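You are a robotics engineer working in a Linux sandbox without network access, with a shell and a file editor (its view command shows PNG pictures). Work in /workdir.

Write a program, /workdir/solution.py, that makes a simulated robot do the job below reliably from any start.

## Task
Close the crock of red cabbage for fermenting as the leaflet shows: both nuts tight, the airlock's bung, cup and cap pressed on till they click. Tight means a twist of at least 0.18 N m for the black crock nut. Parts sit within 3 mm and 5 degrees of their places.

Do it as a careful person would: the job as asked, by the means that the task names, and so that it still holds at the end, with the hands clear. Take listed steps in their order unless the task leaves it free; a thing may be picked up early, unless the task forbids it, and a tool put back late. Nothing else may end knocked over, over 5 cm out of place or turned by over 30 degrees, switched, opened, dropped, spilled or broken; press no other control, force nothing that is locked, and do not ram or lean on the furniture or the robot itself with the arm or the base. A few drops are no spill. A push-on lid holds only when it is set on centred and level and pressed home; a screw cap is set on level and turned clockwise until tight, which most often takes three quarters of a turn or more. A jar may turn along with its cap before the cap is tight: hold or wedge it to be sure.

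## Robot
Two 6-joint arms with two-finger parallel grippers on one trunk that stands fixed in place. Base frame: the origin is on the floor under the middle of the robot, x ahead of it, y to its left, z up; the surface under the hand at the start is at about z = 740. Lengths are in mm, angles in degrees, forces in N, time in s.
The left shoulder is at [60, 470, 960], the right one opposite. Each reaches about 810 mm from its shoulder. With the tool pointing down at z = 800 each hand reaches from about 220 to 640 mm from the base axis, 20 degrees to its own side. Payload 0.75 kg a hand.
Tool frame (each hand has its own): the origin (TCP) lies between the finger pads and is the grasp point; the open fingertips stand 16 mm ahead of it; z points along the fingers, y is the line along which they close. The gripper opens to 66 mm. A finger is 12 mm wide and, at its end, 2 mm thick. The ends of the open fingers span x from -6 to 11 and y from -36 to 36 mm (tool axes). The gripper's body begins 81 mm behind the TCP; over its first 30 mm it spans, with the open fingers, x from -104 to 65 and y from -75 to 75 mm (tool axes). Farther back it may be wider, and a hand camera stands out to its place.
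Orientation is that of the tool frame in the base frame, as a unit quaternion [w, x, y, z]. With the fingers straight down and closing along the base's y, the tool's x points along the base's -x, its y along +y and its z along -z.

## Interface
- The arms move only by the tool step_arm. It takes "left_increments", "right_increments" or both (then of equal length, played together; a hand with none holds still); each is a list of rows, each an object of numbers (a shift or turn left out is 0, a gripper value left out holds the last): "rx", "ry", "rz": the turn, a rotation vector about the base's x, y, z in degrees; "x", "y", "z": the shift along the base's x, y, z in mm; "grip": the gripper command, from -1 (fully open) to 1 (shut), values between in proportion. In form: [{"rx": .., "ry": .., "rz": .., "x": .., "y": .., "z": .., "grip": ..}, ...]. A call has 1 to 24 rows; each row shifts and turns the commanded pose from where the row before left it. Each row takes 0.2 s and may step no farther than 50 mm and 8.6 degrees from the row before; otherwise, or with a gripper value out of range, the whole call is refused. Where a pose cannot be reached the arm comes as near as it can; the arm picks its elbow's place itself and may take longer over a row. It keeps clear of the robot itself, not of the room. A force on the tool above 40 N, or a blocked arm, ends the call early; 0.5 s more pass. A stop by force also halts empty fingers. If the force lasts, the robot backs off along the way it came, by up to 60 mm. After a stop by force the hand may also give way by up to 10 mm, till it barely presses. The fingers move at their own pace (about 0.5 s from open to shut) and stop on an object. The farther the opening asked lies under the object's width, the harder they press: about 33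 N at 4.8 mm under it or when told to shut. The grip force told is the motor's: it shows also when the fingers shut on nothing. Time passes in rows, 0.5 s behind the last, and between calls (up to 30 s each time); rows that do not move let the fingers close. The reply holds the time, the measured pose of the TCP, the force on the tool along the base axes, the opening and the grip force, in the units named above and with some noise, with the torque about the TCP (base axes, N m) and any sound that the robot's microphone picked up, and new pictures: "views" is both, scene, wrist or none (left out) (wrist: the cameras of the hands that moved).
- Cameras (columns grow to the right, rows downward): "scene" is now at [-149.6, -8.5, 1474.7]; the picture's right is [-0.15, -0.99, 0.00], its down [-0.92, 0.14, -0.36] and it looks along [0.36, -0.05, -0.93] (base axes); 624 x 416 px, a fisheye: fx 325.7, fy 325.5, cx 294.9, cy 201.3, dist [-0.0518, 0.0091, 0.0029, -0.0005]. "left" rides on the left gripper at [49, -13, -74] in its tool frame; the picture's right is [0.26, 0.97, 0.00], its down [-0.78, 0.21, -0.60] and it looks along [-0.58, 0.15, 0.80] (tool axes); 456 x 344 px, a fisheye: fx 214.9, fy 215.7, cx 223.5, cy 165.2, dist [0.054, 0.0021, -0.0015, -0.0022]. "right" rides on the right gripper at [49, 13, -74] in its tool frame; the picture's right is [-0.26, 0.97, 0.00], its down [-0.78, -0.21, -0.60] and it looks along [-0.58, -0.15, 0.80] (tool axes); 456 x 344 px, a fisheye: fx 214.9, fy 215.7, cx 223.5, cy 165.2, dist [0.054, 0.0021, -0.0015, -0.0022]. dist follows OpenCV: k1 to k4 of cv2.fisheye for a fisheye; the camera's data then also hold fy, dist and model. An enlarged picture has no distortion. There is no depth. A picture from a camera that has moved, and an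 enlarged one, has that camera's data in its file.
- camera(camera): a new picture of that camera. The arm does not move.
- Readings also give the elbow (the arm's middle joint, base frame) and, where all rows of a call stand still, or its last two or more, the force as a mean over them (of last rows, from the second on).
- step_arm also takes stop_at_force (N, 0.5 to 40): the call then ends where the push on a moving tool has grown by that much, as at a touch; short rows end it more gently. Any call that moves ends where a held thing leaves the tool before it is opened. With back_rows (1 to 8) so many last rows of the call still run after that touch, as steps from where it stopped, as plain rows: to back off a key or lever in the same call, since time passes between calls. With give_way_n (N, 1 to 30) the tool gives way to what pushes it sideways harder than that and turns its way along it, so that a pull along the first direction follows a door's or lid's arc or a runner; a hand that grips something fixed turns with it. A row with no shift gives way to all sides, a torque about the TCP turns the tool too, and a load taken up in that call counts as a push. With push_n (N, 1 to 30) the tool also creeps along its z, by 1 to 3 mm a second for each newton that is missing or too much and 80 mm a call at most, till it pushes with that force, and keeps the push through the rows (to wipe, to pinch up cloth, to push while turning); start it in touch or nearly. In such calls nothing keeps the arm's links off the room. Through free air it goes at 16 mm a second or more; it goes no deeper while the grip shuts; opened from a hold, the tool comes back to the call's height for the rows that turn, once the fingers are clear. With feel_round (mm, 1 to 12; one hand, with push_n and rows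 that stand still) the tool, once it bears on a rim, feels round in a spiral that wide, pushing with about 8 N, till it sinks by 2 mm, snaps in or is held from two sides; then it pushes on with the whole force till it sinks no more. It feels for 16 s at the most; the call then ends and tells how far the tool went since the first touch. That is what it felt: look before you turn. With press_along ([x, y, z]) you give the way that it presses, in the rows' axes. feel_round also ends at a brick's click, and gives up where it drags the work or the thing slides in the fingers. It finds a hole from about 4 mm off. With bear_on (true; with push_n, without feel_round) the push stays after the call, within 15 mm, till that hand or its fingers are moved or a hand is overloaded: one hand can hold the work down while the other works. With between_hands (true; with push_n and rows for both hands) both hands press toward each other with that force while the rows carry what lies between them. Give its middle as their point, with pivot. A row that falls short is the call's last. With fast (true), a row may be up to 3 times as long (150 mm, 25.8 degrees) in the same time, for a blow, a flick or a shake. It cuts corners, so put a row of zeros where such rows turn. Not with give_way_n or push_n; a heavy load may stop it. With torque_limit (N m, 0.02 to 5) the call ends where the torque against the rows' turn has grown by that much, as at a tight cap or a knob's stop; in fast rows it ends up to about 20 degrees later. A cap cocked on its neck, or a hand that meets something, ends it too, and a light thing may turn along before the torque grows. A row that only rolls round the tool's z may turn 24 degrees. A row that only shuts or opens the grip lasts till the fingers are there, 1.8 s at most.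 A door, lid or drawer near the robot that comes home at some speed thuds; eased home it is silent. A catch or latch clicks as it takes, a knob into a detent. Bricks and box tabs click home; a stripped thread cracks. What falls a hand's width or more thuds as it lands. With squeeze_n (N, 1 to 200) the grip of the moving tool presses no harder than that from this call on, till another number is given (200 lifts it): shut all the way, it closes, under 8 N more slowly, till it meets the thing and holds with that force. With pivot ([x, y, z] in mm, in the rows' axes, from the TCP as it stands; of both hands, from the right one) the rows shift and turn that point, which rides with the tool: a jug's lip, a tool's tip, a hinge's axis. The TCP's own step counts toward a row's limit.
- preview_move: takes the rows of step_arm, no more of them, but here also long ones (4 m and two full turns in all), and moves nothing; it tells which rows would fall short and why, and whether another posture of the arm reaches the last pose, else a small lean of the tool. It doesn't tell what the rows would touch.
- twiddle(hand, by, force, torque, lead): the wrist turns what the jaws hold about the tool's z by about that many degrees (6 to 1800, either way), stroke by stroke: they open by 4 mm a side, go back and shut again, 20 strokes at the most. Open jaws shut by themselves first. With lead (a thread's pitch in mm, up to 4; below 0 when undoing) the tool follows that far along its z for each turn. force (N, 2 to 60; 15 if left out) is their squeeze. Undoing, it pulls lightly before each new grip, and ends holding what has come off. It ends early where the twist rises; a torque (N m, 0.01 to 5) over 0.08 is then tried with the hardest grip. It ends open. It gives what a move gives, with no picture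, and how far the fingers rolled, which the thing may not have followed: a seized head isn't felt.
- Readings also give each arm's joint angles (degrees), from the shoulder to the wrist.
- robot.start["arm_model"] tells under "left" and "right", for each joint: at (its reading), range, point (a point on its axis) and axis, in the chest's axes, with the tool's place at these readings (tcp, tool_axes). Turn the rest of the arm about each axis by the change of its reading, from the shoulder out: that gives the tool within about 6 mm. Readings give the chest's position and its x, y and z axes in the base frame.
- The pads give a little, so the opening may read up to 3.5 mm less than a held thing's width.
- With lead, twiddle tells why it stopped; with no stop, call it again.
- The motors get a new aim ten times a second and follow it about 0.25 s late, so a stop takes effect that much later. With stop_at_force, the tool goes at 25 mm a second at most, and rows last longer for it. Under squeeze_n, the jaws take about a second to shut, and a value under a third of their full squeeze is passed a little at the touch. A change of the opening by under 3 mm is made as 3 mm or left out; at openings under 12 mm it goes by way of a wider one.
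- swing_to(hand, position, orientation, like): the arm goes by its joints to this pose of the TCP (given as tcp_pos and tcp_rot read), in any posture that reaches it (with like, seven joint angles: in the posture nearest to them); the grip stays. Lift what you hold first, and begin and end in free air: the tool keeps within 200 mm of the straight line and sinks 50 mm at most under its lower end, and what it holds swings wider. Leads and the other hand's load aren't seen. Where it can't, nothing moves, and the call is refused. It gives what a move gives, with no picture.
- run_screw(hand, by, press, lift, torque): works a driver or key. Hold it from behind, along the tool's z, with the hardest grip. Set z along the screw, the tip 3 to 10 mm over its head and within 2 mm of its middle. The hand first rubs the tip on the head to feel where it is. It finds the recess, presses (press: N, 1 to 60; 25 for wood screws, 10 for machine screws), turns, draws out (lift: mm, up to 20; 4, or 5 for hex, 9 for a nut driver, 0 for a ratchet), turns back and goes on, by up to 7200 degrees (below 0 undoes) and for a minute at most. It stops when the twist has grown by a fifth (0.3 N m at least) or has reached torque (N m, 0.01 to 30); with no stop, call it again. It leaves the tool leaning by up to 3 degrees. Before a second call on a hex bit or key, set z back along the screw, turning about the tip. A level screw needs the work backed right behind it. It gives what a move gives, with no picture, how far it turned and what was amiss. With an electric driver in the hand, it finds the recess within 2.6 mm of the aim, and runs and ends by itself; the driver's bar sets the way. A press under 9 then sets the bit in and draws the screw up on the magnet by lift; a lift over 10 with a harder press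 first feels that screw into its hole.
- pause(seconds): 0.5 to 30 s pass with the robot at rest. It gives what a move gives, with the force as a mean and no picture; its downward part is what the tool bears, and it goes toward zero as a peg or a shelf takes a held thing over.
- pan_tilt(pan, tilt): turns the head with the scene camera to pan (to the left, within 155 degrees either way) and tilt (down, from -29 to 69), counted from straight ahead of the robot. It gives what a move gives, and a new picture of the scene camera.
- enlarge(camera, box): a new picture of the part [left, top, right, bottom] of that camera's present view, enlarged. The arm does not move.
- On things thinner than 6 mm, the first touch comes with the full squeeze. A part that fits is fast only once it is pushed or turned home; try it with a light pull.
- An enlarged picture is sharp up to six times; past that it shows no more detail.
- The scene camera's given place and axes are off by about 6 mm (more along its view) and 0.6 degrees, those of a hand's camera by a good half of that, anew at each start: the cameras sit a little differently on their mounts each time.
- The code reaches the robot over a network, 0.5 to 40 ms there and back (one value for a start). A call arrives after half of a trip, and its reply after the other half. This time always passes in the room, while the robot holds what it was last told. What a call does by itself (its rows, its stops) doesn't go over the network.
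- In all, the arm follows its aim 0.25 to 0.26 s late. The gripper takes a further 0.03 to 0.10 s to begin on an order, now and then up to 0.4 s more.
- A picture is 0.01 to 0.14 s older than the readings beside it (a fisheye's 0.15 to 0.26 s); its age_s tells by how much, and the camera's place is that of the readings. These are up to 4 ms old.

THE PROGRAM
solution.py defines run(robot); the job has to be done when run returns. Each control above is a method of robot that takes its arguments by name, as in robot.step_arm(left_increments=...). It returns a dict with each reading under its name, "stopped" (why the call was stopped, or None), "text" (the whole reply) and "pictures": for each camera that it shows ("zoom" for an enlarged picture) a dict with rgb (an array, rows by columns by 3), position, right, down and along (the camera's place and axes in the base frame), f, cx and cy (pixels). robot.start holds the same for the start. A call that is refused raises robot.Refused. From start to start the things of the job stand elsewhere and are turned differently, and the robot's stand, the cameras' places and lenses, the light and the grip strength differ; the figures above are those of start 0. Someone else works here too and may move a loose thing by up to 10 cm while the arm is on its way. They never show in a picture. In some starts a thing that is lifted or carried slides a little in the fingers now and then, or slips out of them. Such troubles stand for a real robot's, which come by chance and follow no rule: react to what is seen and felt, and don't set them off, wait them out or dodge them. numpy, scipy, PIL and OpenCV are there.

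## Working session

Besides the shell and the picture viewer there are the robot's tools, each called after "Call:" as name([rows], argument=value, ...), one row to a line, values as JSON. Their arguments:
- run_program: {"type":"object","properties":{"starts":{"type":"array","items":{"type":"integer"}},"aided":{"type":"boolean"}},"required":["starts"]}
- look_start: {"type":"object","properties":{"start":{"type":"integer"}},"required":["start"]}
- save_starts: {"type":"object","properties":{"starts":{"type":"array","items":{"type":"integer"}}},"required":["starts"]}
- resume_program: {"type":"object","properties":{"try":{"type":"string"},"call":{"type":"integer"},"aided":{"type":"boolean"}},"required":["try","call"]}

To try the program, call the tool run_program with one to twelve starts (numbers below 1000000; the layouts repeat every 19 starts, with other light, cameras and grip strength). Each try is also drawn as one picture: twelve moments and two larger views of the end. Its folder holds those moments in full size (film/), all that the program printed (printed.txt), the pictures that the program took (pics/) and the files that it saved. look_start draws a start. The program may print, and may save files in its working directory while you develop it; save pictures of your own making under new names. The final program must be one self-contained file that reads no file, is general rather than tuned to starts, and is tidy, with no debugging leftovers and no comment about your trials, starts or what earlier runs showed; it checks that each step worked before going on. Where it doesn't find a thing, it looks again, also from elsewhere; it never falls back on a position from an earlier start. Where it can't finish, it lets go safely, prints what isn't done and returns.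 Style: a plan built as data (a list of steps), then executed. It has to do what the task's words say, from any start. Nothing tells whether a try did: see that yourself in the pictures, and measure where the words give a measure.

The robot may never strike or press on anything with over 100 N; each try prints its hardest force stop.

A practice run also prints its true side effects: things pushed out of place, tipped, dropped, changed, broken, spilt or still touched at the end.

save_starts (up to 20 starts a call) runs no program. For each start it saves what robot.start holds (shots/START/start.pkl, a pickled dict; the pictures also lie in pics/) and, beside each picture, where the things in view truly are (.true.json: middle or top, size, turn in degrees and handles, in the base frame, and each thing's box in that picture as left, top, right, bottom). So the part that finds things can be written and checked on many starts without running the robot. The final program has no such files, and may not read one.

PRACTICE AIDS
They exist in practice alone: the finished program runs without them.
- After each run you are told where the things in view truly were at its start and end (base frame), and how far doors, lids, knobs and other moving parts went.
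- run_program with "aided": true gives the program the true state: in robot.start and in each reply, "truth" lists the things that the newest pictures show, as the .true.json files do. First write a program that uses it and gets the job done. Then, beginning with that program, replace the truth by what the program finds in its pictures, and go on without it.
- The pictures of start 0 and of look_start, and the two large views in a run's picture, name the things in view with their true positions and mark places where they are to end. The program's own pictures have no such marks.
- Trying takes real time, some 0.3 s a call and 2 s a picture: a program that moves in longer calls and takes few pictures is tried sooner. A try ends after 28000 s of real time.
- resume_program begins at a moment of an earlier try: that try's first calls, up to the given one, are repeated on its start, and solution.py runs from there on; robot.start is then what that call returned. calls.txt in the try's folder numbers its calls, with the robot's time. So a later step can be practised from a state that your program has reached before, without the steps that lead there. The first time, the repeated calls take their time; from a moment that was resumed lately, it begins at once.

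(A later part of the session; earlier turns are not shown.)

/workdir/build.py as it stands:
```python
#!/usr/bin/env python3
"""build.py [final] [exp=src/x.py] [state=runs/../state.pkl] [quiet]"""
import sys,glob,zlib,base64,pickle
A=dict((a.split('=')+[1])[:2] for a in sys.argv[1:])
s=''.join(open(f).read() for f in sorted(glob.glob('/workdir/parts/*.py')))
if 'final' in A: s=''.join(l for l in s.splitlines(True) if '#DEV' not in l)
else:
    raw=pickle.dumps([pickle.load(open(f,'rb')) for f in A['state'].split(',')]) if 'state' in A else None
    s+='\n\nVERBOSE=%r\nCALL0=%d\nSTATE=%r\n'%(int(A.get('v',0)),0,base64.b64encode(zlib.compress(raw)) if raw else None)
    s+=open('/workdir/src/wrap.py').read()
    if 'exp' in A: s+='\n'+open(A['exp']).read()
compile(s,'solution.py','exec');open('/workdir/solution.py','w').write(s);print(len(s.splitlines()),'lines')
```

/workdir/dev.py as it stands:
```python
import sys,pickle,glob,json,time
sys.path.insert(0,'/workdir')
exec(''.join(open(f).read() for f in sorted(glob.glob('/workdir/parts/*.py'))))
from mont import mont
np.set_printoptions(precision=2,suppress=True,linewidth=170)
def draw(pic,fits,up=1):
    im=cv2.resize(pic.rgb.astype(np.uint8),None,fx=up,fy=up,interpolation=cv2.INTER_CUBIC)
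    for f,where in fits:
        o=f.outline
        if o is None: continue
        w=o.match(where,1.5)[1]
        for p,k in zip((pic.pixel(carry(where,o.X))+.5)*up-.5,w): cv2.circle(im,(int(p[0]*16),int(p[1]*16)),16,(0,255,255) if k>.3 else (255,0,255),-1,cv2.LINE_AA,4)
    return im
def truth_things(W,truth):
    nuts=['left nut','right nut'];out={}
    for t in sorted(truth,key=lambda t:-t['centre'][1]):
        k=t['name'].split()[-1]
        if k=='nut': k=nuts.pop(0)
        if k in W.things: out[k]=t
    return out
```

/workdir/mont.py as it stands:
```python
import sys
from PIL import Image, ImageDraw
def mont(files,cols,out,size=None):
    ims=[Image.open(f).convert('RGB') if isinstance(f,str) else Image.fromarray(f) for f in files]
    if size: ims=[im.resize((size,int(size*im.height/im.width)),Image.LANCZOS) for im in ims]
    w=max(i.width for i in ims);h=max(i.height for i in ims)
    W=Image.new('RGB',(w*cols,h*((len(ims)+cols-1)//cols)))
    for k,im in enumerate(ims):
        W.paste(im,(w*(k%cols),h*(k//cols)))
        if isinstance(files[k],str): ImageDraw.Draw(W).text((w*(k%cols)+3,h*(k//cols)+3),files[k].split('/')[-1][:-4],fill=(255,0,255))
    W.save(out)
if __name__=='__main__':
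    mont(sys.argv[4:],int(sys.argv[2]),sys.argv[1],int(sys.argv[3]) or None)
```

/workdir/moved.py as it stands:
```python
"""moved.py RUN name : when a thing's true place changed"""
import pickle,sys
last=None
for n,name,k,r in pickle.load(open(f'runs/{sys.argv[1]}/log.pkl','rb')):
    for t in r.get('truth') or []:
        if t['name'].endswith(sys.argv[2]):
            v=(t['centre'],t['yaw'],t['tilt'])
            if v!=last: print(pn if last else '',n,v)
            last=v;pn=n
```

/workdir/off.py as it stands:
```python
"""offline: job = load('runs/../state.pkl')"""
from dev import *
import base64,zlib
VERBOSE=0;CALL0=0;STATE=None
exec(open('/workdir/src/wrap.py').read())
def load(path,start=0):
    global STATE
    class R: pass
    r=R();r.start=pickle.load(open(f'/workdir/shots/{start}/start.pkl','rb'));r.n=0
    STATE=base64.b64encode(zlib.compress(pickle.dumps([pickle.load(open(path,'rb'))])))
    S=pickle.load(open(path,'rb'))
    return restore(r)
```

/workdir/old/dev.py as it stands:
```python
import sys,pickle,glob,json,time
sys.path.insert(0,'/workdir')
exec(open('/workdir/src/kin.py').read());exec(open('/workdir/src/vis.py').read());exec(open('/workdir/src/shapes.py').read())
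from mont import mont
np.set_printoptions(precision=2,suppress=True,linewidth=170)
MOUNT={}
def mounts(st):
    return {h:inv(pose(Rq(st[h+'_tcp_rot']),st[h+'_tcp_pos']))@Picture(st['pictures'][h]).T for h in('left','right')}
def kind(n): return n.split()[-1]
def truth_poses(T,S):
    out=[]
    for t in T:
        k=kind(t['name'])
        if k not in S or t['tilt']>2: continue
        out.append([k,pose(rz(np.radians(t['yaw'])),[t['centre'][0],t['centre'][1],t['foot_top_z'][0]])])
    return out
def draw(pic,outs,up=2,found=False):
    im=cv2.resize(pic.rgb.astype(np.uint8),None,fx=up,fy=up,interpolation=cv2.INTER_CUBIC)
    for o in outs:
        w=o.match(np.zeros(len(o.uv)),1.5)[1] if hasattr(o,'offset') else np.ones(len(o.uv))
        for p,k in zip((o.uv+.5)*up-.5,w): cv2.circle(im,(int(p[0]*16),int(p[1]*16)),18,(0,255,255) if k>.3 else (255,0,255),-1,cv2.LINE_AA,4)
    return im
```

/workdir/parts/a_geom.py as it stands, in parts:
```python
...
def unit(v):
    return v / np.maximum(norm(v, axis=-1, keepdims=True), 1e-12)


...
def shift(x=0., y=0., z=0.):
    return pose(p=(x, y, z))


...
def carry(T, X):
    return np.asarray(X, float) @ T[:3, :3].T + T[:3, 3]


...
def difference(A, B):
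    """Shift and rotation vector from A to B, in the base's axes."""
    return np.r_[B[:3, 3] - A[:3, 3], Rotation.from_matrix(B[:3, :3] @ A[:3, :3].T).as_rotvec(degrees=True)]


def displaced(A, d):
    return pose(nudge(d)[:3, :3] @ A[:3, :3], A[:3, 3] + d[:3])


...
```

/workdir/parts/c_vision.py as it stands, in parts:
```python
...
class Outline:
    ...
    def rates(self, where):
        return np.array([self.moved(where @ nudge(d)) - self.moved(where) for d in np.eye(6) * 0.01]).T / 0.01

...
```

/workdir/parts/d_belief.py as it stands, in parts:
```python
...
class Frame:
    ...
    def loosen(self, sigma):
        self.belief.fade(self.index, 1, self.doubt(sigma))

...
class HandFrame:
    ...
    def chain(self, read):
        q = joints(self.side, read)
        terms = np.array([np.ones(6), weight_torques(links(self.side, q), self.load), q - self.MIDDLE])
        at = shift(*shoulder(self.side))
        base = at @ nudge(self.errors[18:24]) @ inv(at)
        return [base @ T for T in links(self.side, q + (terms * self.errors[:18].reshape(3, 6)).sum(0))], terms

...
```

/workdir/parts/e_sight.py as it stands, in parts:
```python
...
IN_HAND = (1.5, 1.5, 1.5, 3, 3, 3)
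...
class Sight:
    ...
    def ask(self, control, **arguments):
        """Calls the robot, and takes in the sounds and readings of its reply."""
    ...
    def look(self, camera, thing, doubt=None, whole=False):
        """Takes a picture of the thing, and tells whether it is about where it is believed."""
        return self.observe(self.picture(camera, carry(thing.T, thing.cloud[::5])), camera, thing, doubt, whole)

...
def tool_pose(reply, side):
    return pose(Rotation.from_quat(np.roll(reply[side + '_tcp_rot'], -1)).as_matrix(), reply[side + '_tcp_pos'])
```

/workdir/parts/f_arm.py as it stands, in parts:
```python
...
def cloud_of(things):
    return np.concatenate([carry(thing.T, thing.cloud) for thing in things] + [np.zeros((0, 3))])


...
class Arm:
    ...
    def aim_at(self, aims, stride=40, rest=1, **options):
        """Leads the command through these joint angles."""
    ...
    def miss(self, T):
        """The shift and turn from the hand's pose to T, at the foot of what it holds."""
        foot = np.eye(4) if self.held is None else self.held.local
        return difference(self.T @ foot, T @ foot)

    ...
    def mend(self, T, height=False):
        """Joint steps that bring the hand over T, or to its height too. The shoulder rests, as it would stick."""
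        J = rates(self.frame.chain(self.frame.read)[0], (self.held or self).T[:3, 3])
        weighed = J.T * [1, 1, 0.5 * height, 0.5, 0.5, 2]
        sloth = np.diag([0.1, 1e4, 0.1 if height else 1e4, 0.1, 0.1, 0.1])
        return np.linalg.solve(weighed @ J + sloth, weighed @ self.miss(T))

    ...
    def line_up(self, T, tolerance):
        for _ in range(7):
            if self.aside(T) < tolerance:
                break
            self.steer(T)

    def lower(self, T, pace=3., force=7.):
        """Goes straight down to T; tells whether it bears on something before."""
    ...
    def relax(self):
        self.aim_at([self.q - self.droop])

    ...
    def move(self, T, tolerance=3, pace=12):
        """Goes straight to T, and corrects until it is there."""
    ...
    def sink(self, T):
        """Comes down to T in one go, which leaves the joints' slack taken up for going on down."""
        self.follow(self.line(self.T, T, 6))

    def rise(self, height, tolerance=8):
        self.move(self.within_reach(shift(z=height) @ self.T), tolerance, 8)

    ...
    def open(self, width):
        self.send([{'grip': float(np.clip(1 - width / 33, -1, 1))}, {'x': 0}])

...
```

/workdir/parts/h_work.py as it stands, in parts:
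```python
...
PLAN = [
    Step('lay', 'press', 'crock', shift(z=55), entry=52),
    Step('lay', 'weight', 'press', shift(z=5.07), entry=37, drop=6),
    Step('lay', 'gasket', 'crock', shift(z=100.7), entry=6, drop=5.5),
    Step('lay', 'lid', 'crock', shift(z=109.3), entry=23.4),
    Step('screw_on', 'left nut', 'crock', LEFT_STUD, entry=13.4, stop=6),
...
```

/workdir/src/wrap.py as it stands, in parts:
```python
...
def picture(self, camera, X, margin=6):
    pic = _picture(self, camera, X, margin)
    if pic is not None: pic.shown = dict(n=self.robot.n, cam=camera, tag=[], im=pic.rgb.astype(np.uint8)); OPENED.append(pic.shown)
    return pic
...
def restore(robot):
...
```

```bash
cd /workdir/runs;  grep -v "stops so" 035_start7/printed.txt | cut -c1-150 | awk '/carry_out lid/{f=1} /carry_out left nut/{f=0} f' | grep -v "vs truth: crock \[.*press"
```

```text
>> 287 carry_out lid
>> 287 survey 
   v0291 scene lea:0.82(6.5,0.1) cro:0.77(2.2,0.2) lid:0.74(1.3,0.0) cap:0.86(1.5,0.0) bun:0.52(2.9,0.0) lef:0.88(1.7,0.0) rig:0.88(1.0,0.0) flo:0.72(
>> 294 pick right lid
   v0299 right lid:0.92(1.0,0.2)
   v0302 right lid:0.89(0.6,0.2)
   v0307 right lid:0.76(0.5,0.2)
gripped lid 45.5 32.9
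   v0311 right lid:0.41
   vs truth: lid [-1, 2, -1] t1/1 @[540.0, -217.0, 787.0] [771.0, 803.0]
>> 315 check right lid
offset [-0.43 -3.25 66.56 -0.15 -0.11  0.49] [np.True_, False]
   v0316 scene lid:0.55(3.8,4.9) cro:0.56(0.6,0.4)
   v0317 right lid:0.48(1.2,4.5)
   v0318 right cro:0.00
   vs truth: crock [-3, 2, 0] t0/0 @[525.0, 20.0, 806.0] [740.0, 873.0]; lid [-1, 0, 2] t0/0 @[523.0, 18.0, 928.0] [913.0, 943.0]
>> 319 check right lid
offset [-1.1  -1.04 36.46 -1.58  4.15  1.78] [np.True_, False]
   v0320 scene lid:0.53(2.0,4.2) cro:0.54(1.1,0.1)
   v0321 right lid:0.16
   v0322 right cro:0.00
   vs truth: crock [-3, 2, 0] t0/0 @[525.0, 20.0, 806.0] [740.0, 873.0]; lid [0, 1, 3] t4/1 @[522.0, 20.0, 897.0] [881.0, 913.0]
>> 326 check right lid
offset [ 1.29 -0.43 28.52 -2.16  3.29  0.44] [np.True_, False]
   v0327 scene lid:0.52(2.4,0.2) cro:0.56(0.7,0.1)
   v0328 right lid:0.16
   v0329 right cro:0.00
   vs truth: crock [-3, 2, 0] t0/0 @[525.0, 20.0, 806.0] [740.0, 873.0]; lid [2, 1, 2] t4/1 @[523.0, 21.0, 890.0] [873.0, 907.0]
>> 331 check right lid
offset [-1.06 -0.82 63.43  1.25 -3.56 -1.97] [np.True_, False]
   v0332 scene lid:0.56(1.7,0.1) cro:0.53(1.1,0.1)
   v0333 right lid:0.49(1.2,4.2)
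   v0334 right cro:0.00
   vs truth: crock [-3, 2, 0] t0/0 @[525.0, 20.0, 806.0] [740.0, 873.0]; lid [0, 0, 2] t4/4 @[521.0, 20.0, 925.0] [904.0, 946.0]
>> 335 check right lid
offset [ 0.4   0.39 47.14 -0.34  2.98  2.07] [np.True_, False]
   v0336 scene lid:0.56(2.5,4.3) cro:0.55(0.3,0.1)
   v0337 right lid:0.24
   v0338 right cro:0.00
   vs truth: crock [-3, 2, 0] t0/0 @[525.0, 20.0, 806.0] [740.0, 873.0]; lid [1, 1, 1] t3/1 @[523.0, 21.0, 909.0] [893.0, 925.0]
>> 348 check right lid
offset [ 0.69  0.35 28.36 -2.    2.45  0.09] [np.True_, False]
   v0349 scene lid:0.53(1.3,0.2) cro:0.58(0.9,0.1)
   v0350 right lid:0.15
   v0351 right cro:0.00
   vs truth: crock [-3, 2, 0] t0/0 @[525.0, 20.0, 806.0] [740.0, 873.0]; lid [1, 1, 2] t3/2 @[523.0, 21.0, 890.0] [873.0, 908.0]
>> 352 check right lid
offset [-0.62  0.65 57.22  0.29 -3.17 -1.15] [np.True_, False]
   v0353 scene lid:0.55(1.4,0.2) cro:0.55(0.3,0.1)
   v0354 right lid:0.46(1.0,4.0)
   v0355 right cro:0.00
   vs truth: crock [-3, 2, 0] t0/0 @[525.0, 20.0, 806.0] [740.0, 873.0]; lid [-1, 1, 1] t3/3 @[522.0, 21.0, 919.0] [900.0, 938.0]
>> 356 check right lid
offset [ 0.61 -2.44 46.25 -0.24  2.87  0.92] [np.True_, False]
   v0357 scene lid:0.52(2.2,3.8) cro:0.54(0.7,0.1)
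   v0358 right lid:0.19
   v0359 right cro:0.00
   vs truth: crock [-3, 2, 0] t0/0 @[525.0, 20.0, 806.0] [740.0, 873.0]; lid [2, 0, 2] t3/1 @[522.0, 19.0, 908.0] [892.0, 924.0]
>> 368 check right lid
offset [-0.46  0.26 29.01 -1.7   2.17 -0.19] [np.True_, False]
   v0369 scene lid:0.53(2.2,0.1) cro:0.59(0.4,0.1)
   v0370 right lid:0.15
   v0371 right cro:0.00
   vs truth: crock [-3, 1, 0] t0/0 @[525.0, 20.0, 806.0] [740.0, 873.0]; lid [1, 1, 1] t3/2 @[521.0, 21.0, 891.0] [874.0, 908.0]
>> 391 check right lid
offset [ 0.82  0.97 14.31 -8.86  5.45  0.11] [np.True_, False]
   v0392 scene lid:0.54(2.1,8.1) cro:0.54(1.3,0.1)
   v0393 right lid:0.30
   v0394 right cro:0.00
   vs truth: crock [-3, 2, 0] t0/0 @[525.0, 20.0, 806.0] [740.0, 873.0]; lid [2, 2, 0] t10/8 @[523.0, 23.0, 877.0] [846.0, 908.0]
>> 395 check right lid
offset [-0.53  1.2  57.5  -0.19  0.69  0.62] [np.True_, False]
   v0396 scene lid:0.55(0.4,0.3) cro:0.52(0.4,0.1)
   v0397 right lid:0.19
   v0398 right cro:0.00
   vs truth: crock [-3, 2, 0] t0/0 @[525.0, 20.0, 806.0] [740.0, 873.0]; lid [2, 1, 1] t1/3 @[520.0, 22.0, 920.0] [901.0, 940.0]
>> 399 check right lid
offset [ 0.53 -1.31 47.42  0.73 -0.31 -0.46] [np.True_, False]
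   v0400 scene lid:0.53(0.3,0.2) cro:0.56(0.2,0.1)
   v0401 right lid:0.19
   v0402 right cro:0.00
   vs truth: crock [-3, 2, 0] t0/0 @[525.0, 20.0, 806.0] [740.0, 873.0]; lid [2, 1, 1] t1/4 @[521.0, 19.0, 910.0] [888.0, 933.0]
>> 408 check right lid
offset [-1.61  0.08 29.97  0.78 -0.46 -0.06] [np.True_, False]
   v0409 scene lid:0.50(0.5,0.2) cro:0.63(0.5,0.1)
   v0410 right lid:0.16
   v0411 right cro:0.00
   vs truth: crock [-3, 2, 0] t0/0 @[525.0, 20.0, 806.0] [740.0, 873.0]; lid [2, 0, 0] t1/4 @[519.0, 21.0, 893.0] [870.0, 916.0]
>> 428 check right lid
offset [ 1.35  0.34 17.34  1.77 -1.09 -0.09] [np.True_, False]
   v0429 scene lid:0.13 cro:0.53(0.5,0.0)
   v0430 right lid:0.22
   v0431 right cro:0.00
   vs truth: crock [-3, 2, 0] t0/0 @[525.0, 20.0, 806.0] [740.0, 873.0]; lid [2, 1, 0] t2/4 @[522.0, 20.0, 881.0] [858.0, 903.0]
>> 433 check right lid
offset [-0.12 -3.52 62.42 -6.66  3.99 -0.03] [np.True_, False]
   v0434 scene lid:0.50(2.5,8.0) cro:0.52(1.1,0.3)
   v0435 right lid:0.18
   v0436 right cro:0.00
   vs truth: crock [-2, 2, 0] t0/0 @[524.0, 20.0, 806.0] [740.0, 873.0]; lid [3, 2, 0] t8/6 @[520.0, 18.0, 926.0] [901.0, 952.0]
>> 437 check right lid
offset [ 0.93  1.61 53.21  0.71 -1.22  0.22] [np.True_, np.False_]
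   v0438 scene lid:0.51(0.3,0.1) cro:0.50(1.0,0.2)
   v0439 right lid:0.27
   v0440 right cro:0.01
   vs truth: crock [-2, 2, 0] t0/0 @[524.0, 20.0, 806.0] [740.0, 873.0]; lid [3, 2, -1] t1/5 @[520.0, 21.0, 917.0] [893.0, 941.0]
>> 448 check right lid
offset [ 0.81 -0.52 29.59  0.13  0.11 -0.45] [np.True_, np.False_]
   v0449 scene lid:0.46(1.2,0.3) cro:0.55(1.7,0.2)
   v0450 right lid:0.24
   v0451 right cro:0.18
   vs truth: crock [-2, 2, 0] t0/0 @[524.0, 20.0, 806.0] [740.0, 873.0]; lid [3, 1, 0] t0/3 @[520.0, 20.0, 893.0] [873.0, 914.0]
>> 473 check right lid
offset [-2.83 -0.64  8.88 -7.43 -0.42 -1.05] [np.True_, np.False_]
   v0474 scene lid:0.65(5.7,7.4) cro:0.61(1.0,0.2)
   v0475 right lid:0.35
   v0476 right cro:0.13
   vs truth: crock [-2, 2, 0] t0/0 @[524.0, 20.0, 806.0] [740.0, 873.0]; lid [0, 1, -3] t7/7 @[519.0, 22.0, 875.0] [846.0, 903.0]
Trouble: the lid does not go into its place
>> 478 recover 
>> 480 survey 
   v0484 scene lea:0.82(6.5,0.1) cro:0.77(2.9,0.1) cap:0.86(1.5,0.0) bun:0.52(2.9,0.0) lef:0.88(1.3,0.0) rig:0.88(1.1,0.0) flo:0.73(1.7,0.1) cup:0.77(
>> 491 check right lid
offset [-1.68 -1.09 61.68  0.14  0.8  -0.15] [np.True_, np.True_]
   v0492 scene lid:0.43(2.0,0.8) cro:0.55(1.0,0.2)
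   v0493 right lid:0.34
   v0494 right cro:0.59(1.8,0.3)
   vs truth: crock [-2, 1, 0] t0/0 @[524.0, 20.0, 806.0] [740.0, 873.0]; lid [-1, 1, -3] t1/1 @[522.0, 19.0, 928.0] [912.0, 943.0]
>> 495 check right lid
offset [ 0.71  0.19 39.9   0.12 -0.14 -0.06] [np.True_, np.False_]
   v0496 scene lid:0.36 cro:0.54(2.1,0.2)
   v0497 right lid:0.00
   v0498 right cro:0.40
   vs truth: crock [-2, 1, 0] t0/0 @[524.0, 20.0, 806.0] [740.0, 873.0]; lid [-1, 2, -3] t0/0 @[524.0, 20.0, 906.0] [891.0, 920.0]
>> 502 check right lid
offset [ 0.88 -0.85 29.5  -0.45  0.01 -0.31] [np.True_, np.False_]
   v0503 scene lid:0.37 cro:0.54(1.3,0.2)
   v0504 right lid:0.00
   v0505 right cro:0.39
   vs truth: crock [-2, 2, 0] t0/0 @[524.0, 20.0, 806.0] [740.0, 873.0]; lid [-1, 1, -3] t0/1 @[524.0, 20.0, 896.0] [880.0, 911.0]
>> 530 check right lid
offset [ 0.16  0.34 -2.8  -0.04 -0.23  0.01] [np.True_, False]
   v0531 scene lid:0.77(1.4,0.4) cro:0.56(1.0,0.2)
   v0532 right lid:0.00
   v0533 right cro:0.00
   vs truth: crock [-2, 2, 0] t0/0 @[524.0, 20.0, 806.0] [740.0, 873.0]; lid [-1, 1, -3] t0/0 @[523.0, 21.0, 863.0] [849.0, 877.0]
>> 533 leave right lid
   v0536 right lid:0.30
laid lid [  0.51   0.15 106.15  -0.07   0.25   0.19] [np.False_, np.False_]
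   v0538 right lid:0.26
   v0542 scene lid:0.76(3.3,0.3)
   vs truth: crock [-2, 2, 0] t0/0 @[524.0, 20.0, 806.0] [740.0, 873.0]; lid [-2, 2, 0] t0/0 @[523.0, 20.0, 863.0] [849.0, 877.0]
```

```bash
cd /workdir/runs/035_start7; python3 ../../mont.py ../../tmp/m.png 3 500 v0311_right.jpg v0316_scene.jpg v0317_right.jpg v0320_scene.jpg v0321_right.jpg v0496_scene.jpg
```

```text
(no output)
```

View /workdir/tmp/m.png

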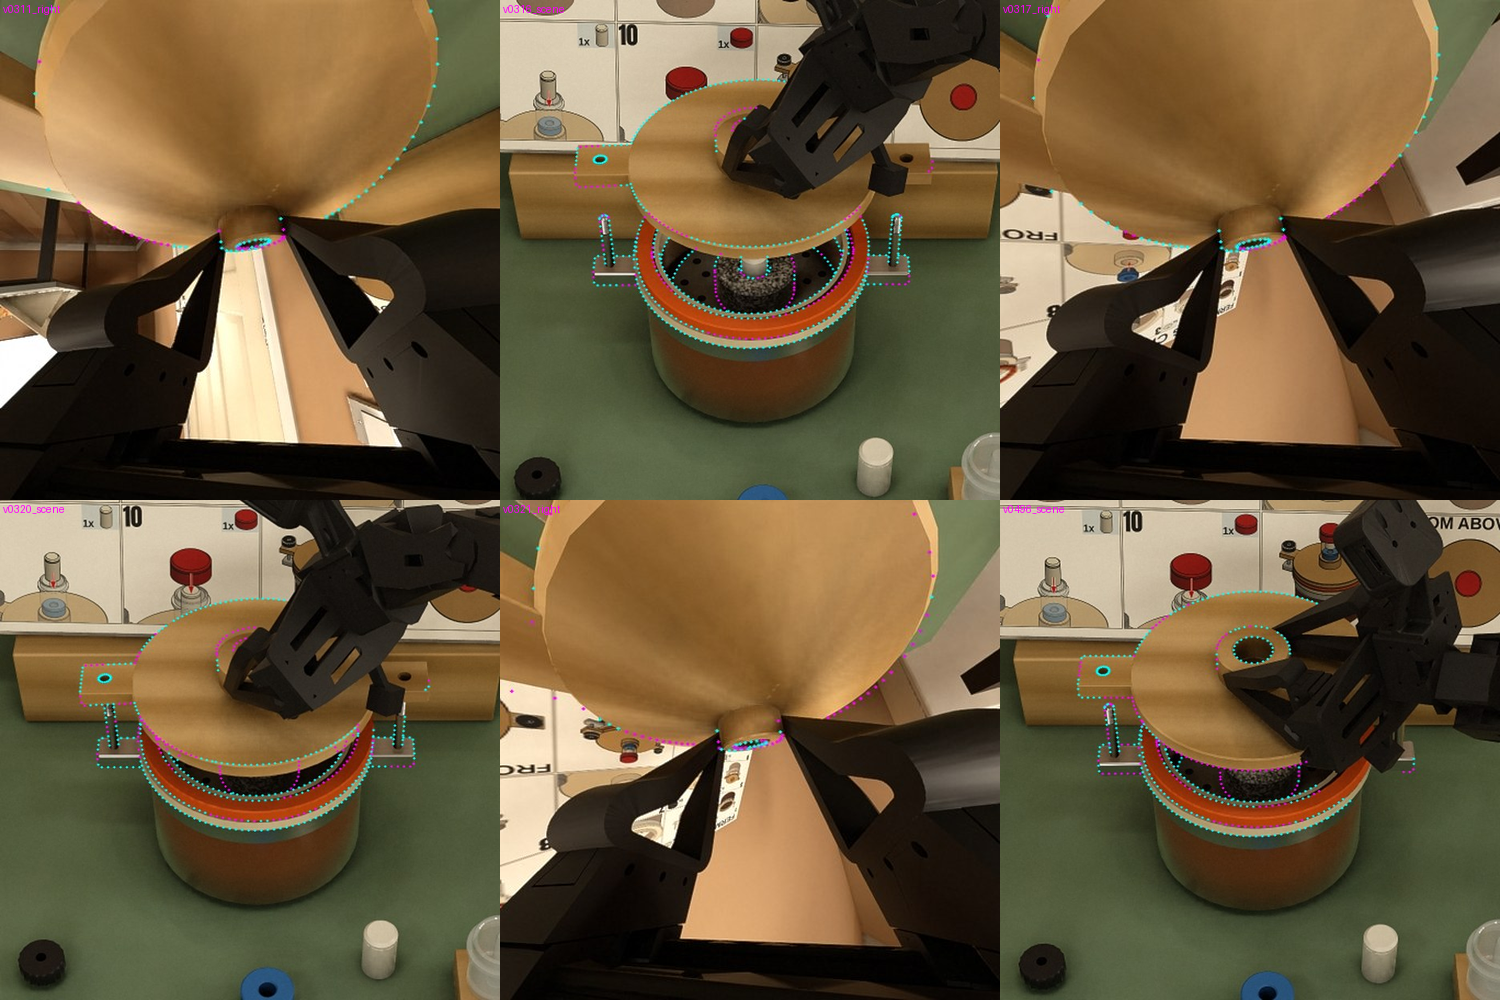

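```bash
cd /workdir/runs/035_start9; python3 ../../mont.py ../../tmp/m.png 3 500 v0160_scene.jpg v0161_left.jpg v0163_left.jpg ../035_start7/v0180_left.jpg ../035_start7/v0194_left.jpg ../035_start7/v0226_left.jpg
```

```text
Traceback (most recent call last):
  File "/workdir/runs/035_start9/../../mont.py", line 13, in <module>
    mont(sys.argv[4:],int(sys.argv[2]),sys.argv[1],int(sys.argv[3]) or None)
    ~~~~^^^^^^^^^^^^^^^^^^^^^^^^^^^^^^^^^^^^^^^^^^^^^^^^^^^^^^^^^^^^^^^^^^^^
  File "/workdir/runs/035_start9/../../mont.py", line 4, in mont
    ims=[Image.open(f).convert('RGB') if isinstance(f,str) else Image.fromarray(f) for f in files]
         ~~~~~~~~~~^^^
FileNotFoundError: [Errno 2] No such file or directory: '../035_start7/v0180_left.jpg'
```

View /workdir/tmp/m.png

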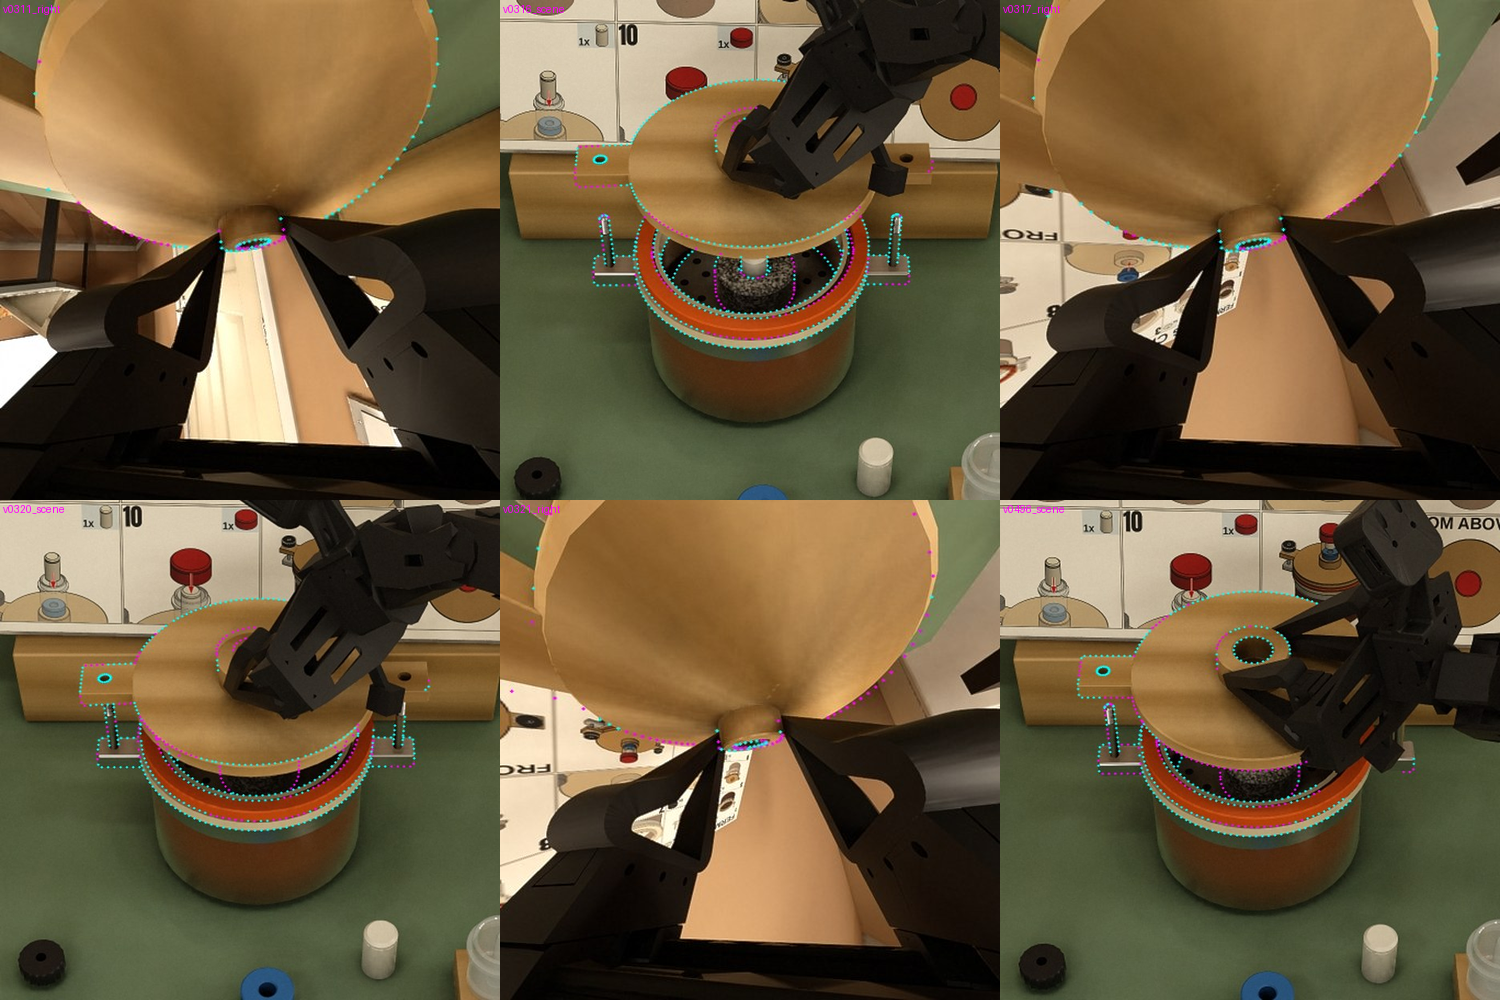

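```bash
cd /workdir/runs/035_start9; python3 ../../mont.py ../../tmp/m.png 3 456 v0160_scene.jpg v0161_left.jpg v0163_left.jpg ../035_start7/v0181_*.jpg ../035_start7/v0195_*.jpg ../035_start7/v0226_*.jpg
```

```text
(no output)
```

View /workdir/tmp/m.png

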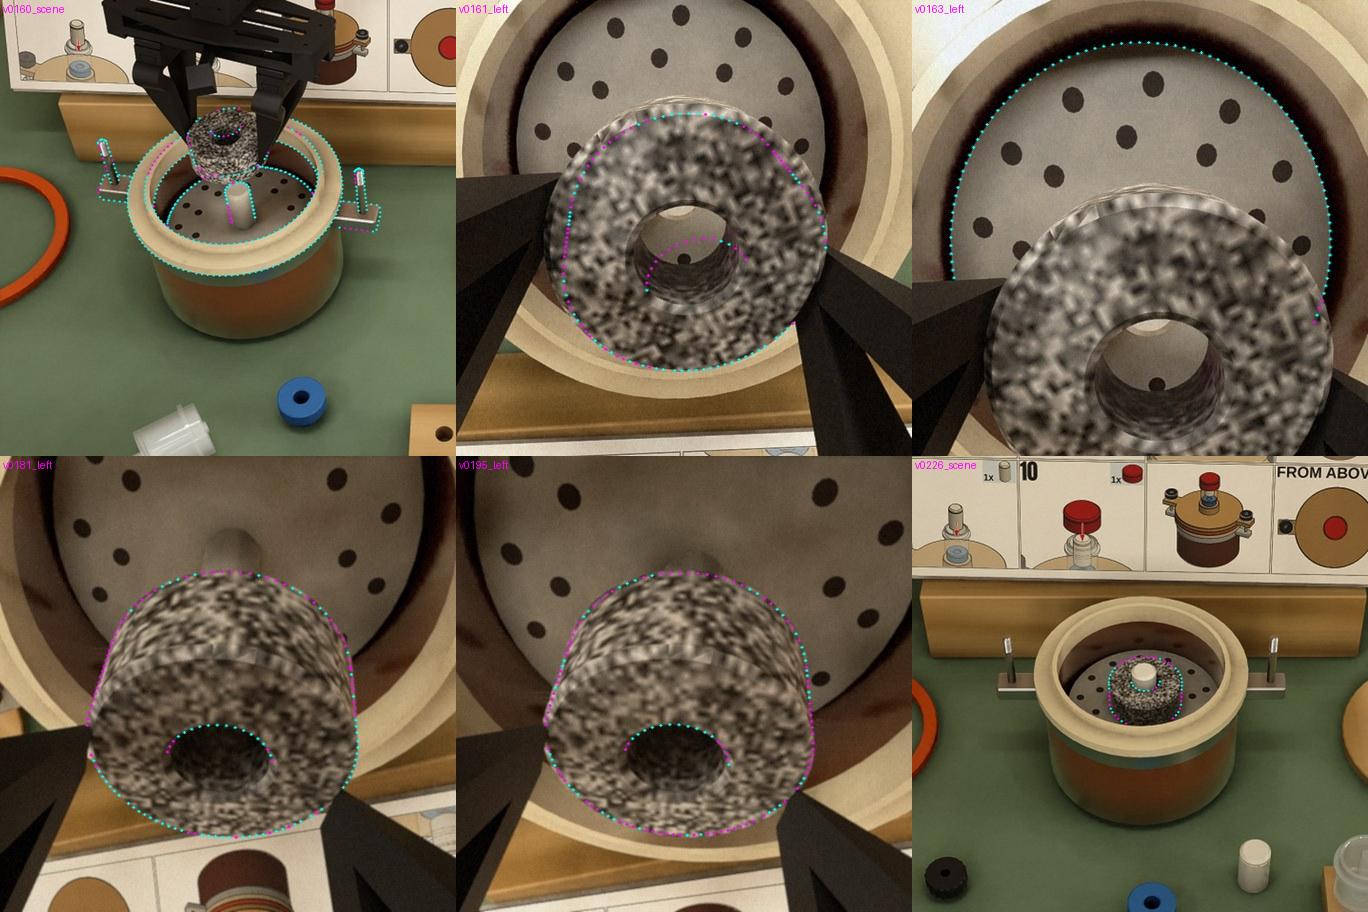

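```bash
cd /workdir; python3 moved.py 035_start6 leaflet | head; grep -v "stops so" runs/035_start6/printed.txt | cut -c1-150 | awk '/carry_out lid/{f=1} f' | grep -v "vs truth: crock \[.*press" | head -40; for r in runs/0[2-3]*; do n=$(python3 moved.py ${r#runs/} leaflet 2>/dev/null | wc -l); [ $n -gt 1 ] && echo $r $n; done
```

```text
 1 ([678.0, 77.0, 943.0], -89.0, 0)
>> 358 carry_out lid
>> 358 survey 
   v0361 scene lea:0.05 cro:0.77(2.7,0.5) lid:0.78(1.9,0.0) cap:0.85(1.3,0.0) bun:0.47(2.8,0.0) lef:0.88(0.8,0.0) rig:0.87(0.8,0.1) flo:0.75(1.9,0.1) 
   v0362 scene lea:0.18
>> 365 pick right lid
   v0372 right lid:0.90(3.4,0.9)
   v0375 right lid:0.91(0.5,0.2)
   v0381 right lid:0.90(0.5,0.1)
gripped lid 45.4 29.0
   v0385 right lid:0.83(1.5,0.2)
   vs truth: lid [0, 3, 1] t0/0 @[497.0, -150.0, 793.0] [779.0, 808.0]
>> 390 check right lid
offset [-1.68 -4.35 64.5   0.11  0.45 -0.23] [np.False_, False]
   v0391 scene lid:0.10 cro:0.37
   v0392 right lid:0.51(0.1,0.2)
   v0393 right cro:0.00
   vs truth: crock [-3, 4, 0] t0/0 @[473.0, 80.0, 806.0] [740.0, 873.0]; lid [-3, 2, 0] t1/1 @[472.0, 78.0, 928.0] [912.0, 943.0]
Trouble: the crock is not where it was
>> 393 recover 
>> 395 survey 
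   v0400 scene cro:0.78(2.4,0.0) cap:0.85(1.2,0.0) bun:0.62(2.8,0.0) lef:0.88(0.7,0.0) rig:0.88(0.8,0.0) flo:0.65(1.6,0.1) cup:0.77(1.2,0.1)
>> 407 check right lid
offset [ 4.39 -1.88 60.96  1.55 -2.75  2.18] [np.False_, False]
   v0408 scene lid:0.27 cro:0.36
   v0409 right lid:0.53(3.6,4.1)
   v0410 right cro:0.00
   vs truth: crock [-3, 4, 0] t0/0 @[473.0, 80.0, 806.0] [740.0, 873.0]; lid [-3, 2, 0] t3/3 @[477.0, 80.0, 924.0] [903.0, 944.0]
Trouble: the crock is not where it was
>> 410 recover 
>> 412 set_down right
   v0429 right lid:0.91(1.7,0.5)
laid lid [ 497.32 -146.48  739.96    0.24   -0.07   -6.55] [np.True_, np.True_]
   v0431 right lid:0.91(0.1,0.0)
>> 431 survey 
   v0435 scene cro:0.78(2.2,0.0) lid:0.80(1.7,0.0) cap:0.86(1.2,0.0) bun:0.61(2.6,0.1) lef:0.88(0.5,0.0) rig:0.88(0.7,0.0) flo:0.62(1.4,0.1) cup:0.76(
>> 438 pick right lid
   v0443 right lid:0.91(0.5,0.0)
   v0446 right lid:0.91(0.2,0.0)
   v0452 right lid:0.92(0.3,0.1)
gripped lid 45.4 29.1
runs/035_start1 2
```

```bash
cd /workdir; grep -v "stops so" runs/035_start6/printed.txt | cut -c1-190 | grep "lea:\|carry_out\|^>> .* pick" | head -20; python3 - <<'E'
import pickle
L=pickle.load(open('/workdir/runs/035_start6/log.pkl','rb'))
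print([n for n,name,k,r in L if any('leaflet' in t['name'] for t in r.get('truth') or [])][-12:])
print([(n,r['heard']) for n,name,k,r in L if r.get('heard')])
E
python3 moved.py 035_start1 leaflet; ls runs/035_start6/v0[23]*scene.jpg | tr '\n' ' '
```

```text
>> 64 carry_out press
   v0065 scene lea:0.84(8.4,0.2) cro:0.83(2.1,0.1) lid:0.80(2.0,0.0) pre:0.86(1.4,0.0) gas:0.75(1.5,0.0) wei:0.79(0.7,0.0) cap:0.82(1.3,0.0) bun:0.61(2.8,0.1) lef:0.88(0.5,0.1) rig:0.86(0.5,
>> 68 pick left press
>> 149 carry_out weight
   v0153 scene lea:0.84(7.7,0.1) cro:0.84(1.8,0.1) lid:0.77(2.2,0.0) gas:0.75(1.7,0.0) wei:0.81(0.8,0.0) cap:0.83(1.8,0.0) bun:0.53(3.0,0.1) lef:0.88(0.8,0.0) rig:0.87(0.9,0.1) flo:0.71(1.6,
>> 156 pick left weight
>> 299 carry_out gasket
   v0300 scene lea:0.84(7.1,0.1) cro:0.75(2.1,0.2) lid:0.78(2.0,0.0) gas:0.73(1.6,0.0) cap:0.83(1.4,0.0) bun:0.47(2.9,0.0) lef:0.88(0.8,0.0) rig:0.87(1.0,0.1) flo:0.75(2.0,0.1) cup:0.76(1.3,
>> 303 pick left gasket
>> 358 carry_out lid
   v0361 scene lea:0.05 cro:0.77(2.7,0.5) lid:0.78(1.9,0.0) cap:0.85(1.3,0.0) bun:0.47(2.8,0.0) lef:0.88(0.8,0.0) rig:0.87(0.8,0.1) flo:0.75(1.9,0.1) cup:0.76(1.3,0.1)
   v0362 scene lea:0.18
>> 365 pick right lid
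>> 438 pick right lid
>> 514 pick right lid
>> 587 pick right lid
[311, 312, 313, 314, 315, 316, 317, 318, 319, 320, 321, 322]
[(323, 'thud, thud')]
 3 ([739.0, 24.0, 943.0], -90.0, 0)
307 308 ([739.0, 25.0, 943.0], -90.0, 0)
runs/035_start6/v0201_scene.jpg runs/035_start6/v0215_scene.jpg runs/035_start6/v0234_scene.jpg runs/035_start6/v0240_scene.jpg runs/035_start6/v0245_scene.jpg runs/035_start6/v0258_scene.jpg runs/035_start6/v0287_scene.jpg runs/035_start6/v0299_scene.jpg runs/035_start6/v0300_scene.jpg runs/035_start6/v0325_scene.jpg runs/035_start6/v0329_scene.jpg runs/035_start6/v0343_scene.jpg runs/035_start6/v0351_scene.jpg runs/035_start6/v0361_scene.jpg runs/035_start6/v0362_scene.jpg runs/035_start6/v0391_scene.jpg 
```

```bash
cd /workdir; grep -v "stops so" runs/035_start6/printed.txt | cut -c1-190 | awk '/carry_out gasket/{f=1} /carry_out lid/{f=0} f' | head -20; python3 - <<'E'
import pickle
L=pickle.load(open('/workdir/runs/035_start6/log.pkl','rb'))
for n,name,k,r in L:
    if 320<=n<=325: print(n,name,len(k.get('left_increments',[])),r.get('left_tcp_pos'),r.get('left_joint angles'),r.get('left_force'),[ (t['centre'],t['tilt']) for t in r.get('truth') or [] if 'gasket' in t['name']])
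E
cat > tmp/p.py <<'E'
exec(open('off.py').read())
L=pickle.load(open('/workdir/runs/035_start6/log.pkl','rb'))
job=load('runs/035_start6/state_0299_carry_out.pkl')
for n,name,k,r in L:
    if n==322: T=tool_pose(r,'left')
    if n in (323,324):
        for row in k['left_increments']:
            T=displaced(T,np.array([row.get(c,0) for c in('x','y','z','rx','ry','rz')]))
            print(n,T[:3,3].round(),T[:3,2].round(2),T[:3,1].round(2))
print(job.things['leaflet'].T)
E
./py tmp/p.py;  python3 mont.py tmp/m.png 2 600 runs/035_start6/v0300_scene.jpg runs/035_start6/v0325_scene.jpg
```

```text
>> 299 carry_out gasket
>> 299 survey 
   v0300 scene lea:0.84(7.1,0.1) cro:0.75(2.1,0.2) lid:0.78(2.0,0.0) gas:0.73(1.6,0.0) cap:0.83(1.4,0.0) bun:0.47(2.9,0.0) lef:0.88(0.8,0.0) rig:0.87(1.0,0.1) flo:0.75(2.0,0.1) cup:0.76(1.3,
   vs truth: crock [-2, 5, 0] t0/0; press [-2, 5, 1] t1/0; weight [-2, 6, 1] t1/0; gasket [-2, 7, 0] t0/0; lid [0, 5, 0] t0/0; float [1, 3, 0] t0/0; nut [-2, 4, 0] t0/0; nut [-2, 3, 0] t0/0;
>> 303 pick left gasket
   v0307 left gas:0.75(0.6,0.2)
   v0310 left gas:0.77(0.1,0.1)
   v0316 left gas:0.67(1.8,0.2)
gripped gasket 8.9 29.1
   v0321 left gas:0.67(2.2,0.2)
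   vs truth: gasket [-2, 7, 1] t1/1 @[519.0, 290.0, 785.0] [780.0, 790.0]
   [323 step_arm] heard: thud, thud
>> 324 check left gasket
offset [-2.92  0.64 36.04  5.55  4.67  0.04] [np.True_, np.True_]
   v0325 scene gas:0.84(5.4,6.8) cro:0.73(0.5,0.2)
   v0326 left gas:0.71(4.5,0.7)
   v0327 left cro:0.58(1.7,0.2)
   vs truth: crock [-1, 5, 0] t0/0 @[473.0, 79.0, 806.0] [740.0, 873.0]; gasket [-1, 6, 2] t7/7 @[470.0, 79.0, 879.0] [860.0, 897.0]
>> 328 check left gasket
offset [-2.01  0.17 19.18  0.48  0.31 -0.26] [np.True_, np.True_]
320 step_arm 8 [535.6, 359.8, 801.0] [11.8, 38.0, 0.0, 84.1, 3.6, 57.3, 0.6] [1.9, -1.8, -4.8] [([519.0, 290.0, 785.0], 1)]
321 enlarge 0 None None None [([519.0, 290.0, 785.0], 1)]
322 swing_to 0 [536.3, 359.5, 803.1] [11.8, 37.8, 0.0, 84.1, 3.7, 57.3, 0.4] [8.9, -1.6, -3.8] [([520.0, 290.0, 787.0], 0)]
323 step_arm 22 [477.7, 145.1, 915.1] [36.6, 35.9, 0.0, 64.5, 3.6, 76.9, 34.4] [3.2, -1.5, 3.2] [([475.0, 77.0, 891.0], 6)]
324 step_arm 3 [473.7, 146.6, 904.3] [36.6, 36.6, 0.0, 65.4, 3.7, 76.7, 34.5] [-6.3, 4.2, -1.1] [([471.0, 79.0, 880.0], 7)]
325 enlarge 0 None None None [([471.0, 79.0, 879.0], 7)]
323 [537. 359. 806.] [ 0.01 -0.06 -1.  ] [ 0.16  0.98 -0.06]
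323 [536. 359. 819.] [ 0.01 -0.06 -1.  ] [ 0.17  0.98 -0.06]
323 [537. 359. 835.] [ 0.02 -0.06 -1.  ] [ 0.17  0.98 -0.06]
323 [537. 359. 848.] [ 0.02 -0.06 -1.  ] [ 0.17  0.98 -0.06]
323 [536. 359. 862.] [ 0.02 -0.06 -1.  ] [ 0.17  0.98 -0.06]
323 [535. 359. 875.] [ 0.01 -0.06 -1.  ] [ 0.17  0.98 -0.06]
323 [534. 359. 889.] [ 0.01 -0.06 -1.  ] [ 0.17  0.98 -0.06]
323 [533. 360. 902.] [ 0.01 -0.07 -1.  ] [ 0.18  0.98 -0.06]
323 [532. 360. 916.] [ 0.01 -0.07 -1.  ] [ 0.18  0.98 -0.06]
323 [532. 352. 916.] [ 0.01 -0.07 -1.  ] [ 0.18  0.98 -0.06]
323 [529. 337. 898.] [-0.02 -0.06 -1.  ] [ 0.17  0.98 -0.06]
323 [526. 313. 898.] [-0.03 -0.06 -1.  ] [ 0.15  0.99 -0.07]
323 [521. 283. 899.] [-0.03 -0.07 -1.  ] [ 0.13  0.99 -0.07]
323 [512. 249. 899.] [-0.03 -0.07 -1.  ] [ 0.1   0.99 -0.07]
323 [501. 216. 899.] [-0.04 -0.07 -1.  ] [ 0.08  0.99 -0.08]
323 [489. 187. 899.] [-0.04 -0.08 -1.  ] [ 0.06  1.   -0.08]
323 [478. 164. 899.] [-0.04 -0.08 -1.  ] [ 0.04  1.   -0.08]
323 [470. 150. 899.] [-0.05 -0.08 -1.  ] [ 0.03  1.   -0.08]
323 [468. 145. 899.] [-0.05 -0.08 -1.  ] [ 0.02  1.   -0.08]
323 [468. 144. 894.] [-0.04 -0.08 -1.  ] [ 0.02  1.   -0.08]
323 [468. 144. 894.] [-0.04 -0.08 -1.  ] [ 0.02  1.   -0.08]
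323 [468. 144. 894.] [-0.04 -0.08 -1.  ] [ 0.02  1.   -0.08]
324 [468. 144. 894.] [-0.04 -0.08 -1.  ] [ 0.02  1.   -0.08]
324 [465. 146. 887.] [-0.06 -0.07 -1.  ] [ 0.02  1.   -0.07]
324 [465. 146. 887.] [-0.06 -0.07 -1.  ] [ 0.02  1.   -0.07]
[[  0.     1.     0.01 676.21]
 [ -1.     0.     0.01  81.82]
 [  0.01  -0.01   1.   740.19]
 [  0.     0.     0.     1.  ]]
```

View /workdir/tmp/m.png

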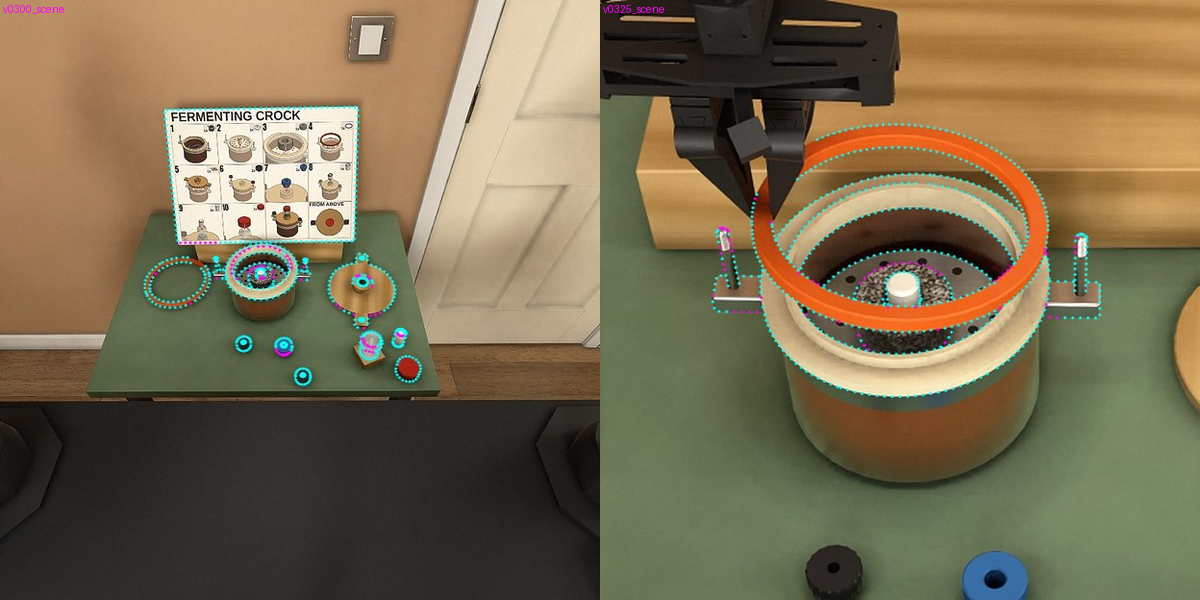

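```bash
cd /workdir; cp -r parts old/parts_ctx7a; cat > src/x6.py <<'E'
def tb(job, tag):
    job.sight.picture('scene', cloud_of([job.things['lid']]))
    print(tag, job.robot.n, [(t['centre'], t['tilt'], t['foot_top_z']) for t in job.robot.last_truth if 'bung' in t['name']], job.arms['left'].reply['left_force'], job.sight.sounds)
def experiment(robot):
    job = restore(robot); arm = job.arms['left']; bung = job.things['bung']; lid = job.things['lid']; step = PLAN[9]
    arm.reply = job.sight.ask('pause', seconds=.5)
    bung.loosen((1, 1, 2, 4, 4, 0)); job.sight.look('left', bung, IN_HAND); print(difference(step.seat, bung.local))
    tb(job, 'start')
    up = bung.T[:3, 2]; high = -unit(up[:2])
    R = arm.T.copy(); R[:3, 3] = 0
    arm.open(0)
    top = carry(bung.T, [0, 0, 24]) + np.r_[high * 11, 0]
    T = shift(*top) @ R @ shift(-3, 0, -16)
    arm.move(shift(z=25) @ T); arm.sink(shift(z=10) @ T); arm.line_up(T, 1); arm.lower(shift(z=-8) @ T)
    tb(job, 'touch')
    for k in range(10):
        J = rates(arm.frame.chain(arm.frame.read)[0], top)
        arm.aim_at([arm.aim - 2.5 * arm.SOFTNESS * np.degrees(J[2]) / 1000 + 0.8 * arm.mend(T)], rest=0)
        print(-arm.miss(T)); tb(job, 'press')
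    arm.relax(); arm.rise(30); tb(job, 'after')
E
python3 build.py v=0 exp=src/x6.py state=runs/035_start7/state_1414_carry_out.pkl
```

```text
1830 lines
```

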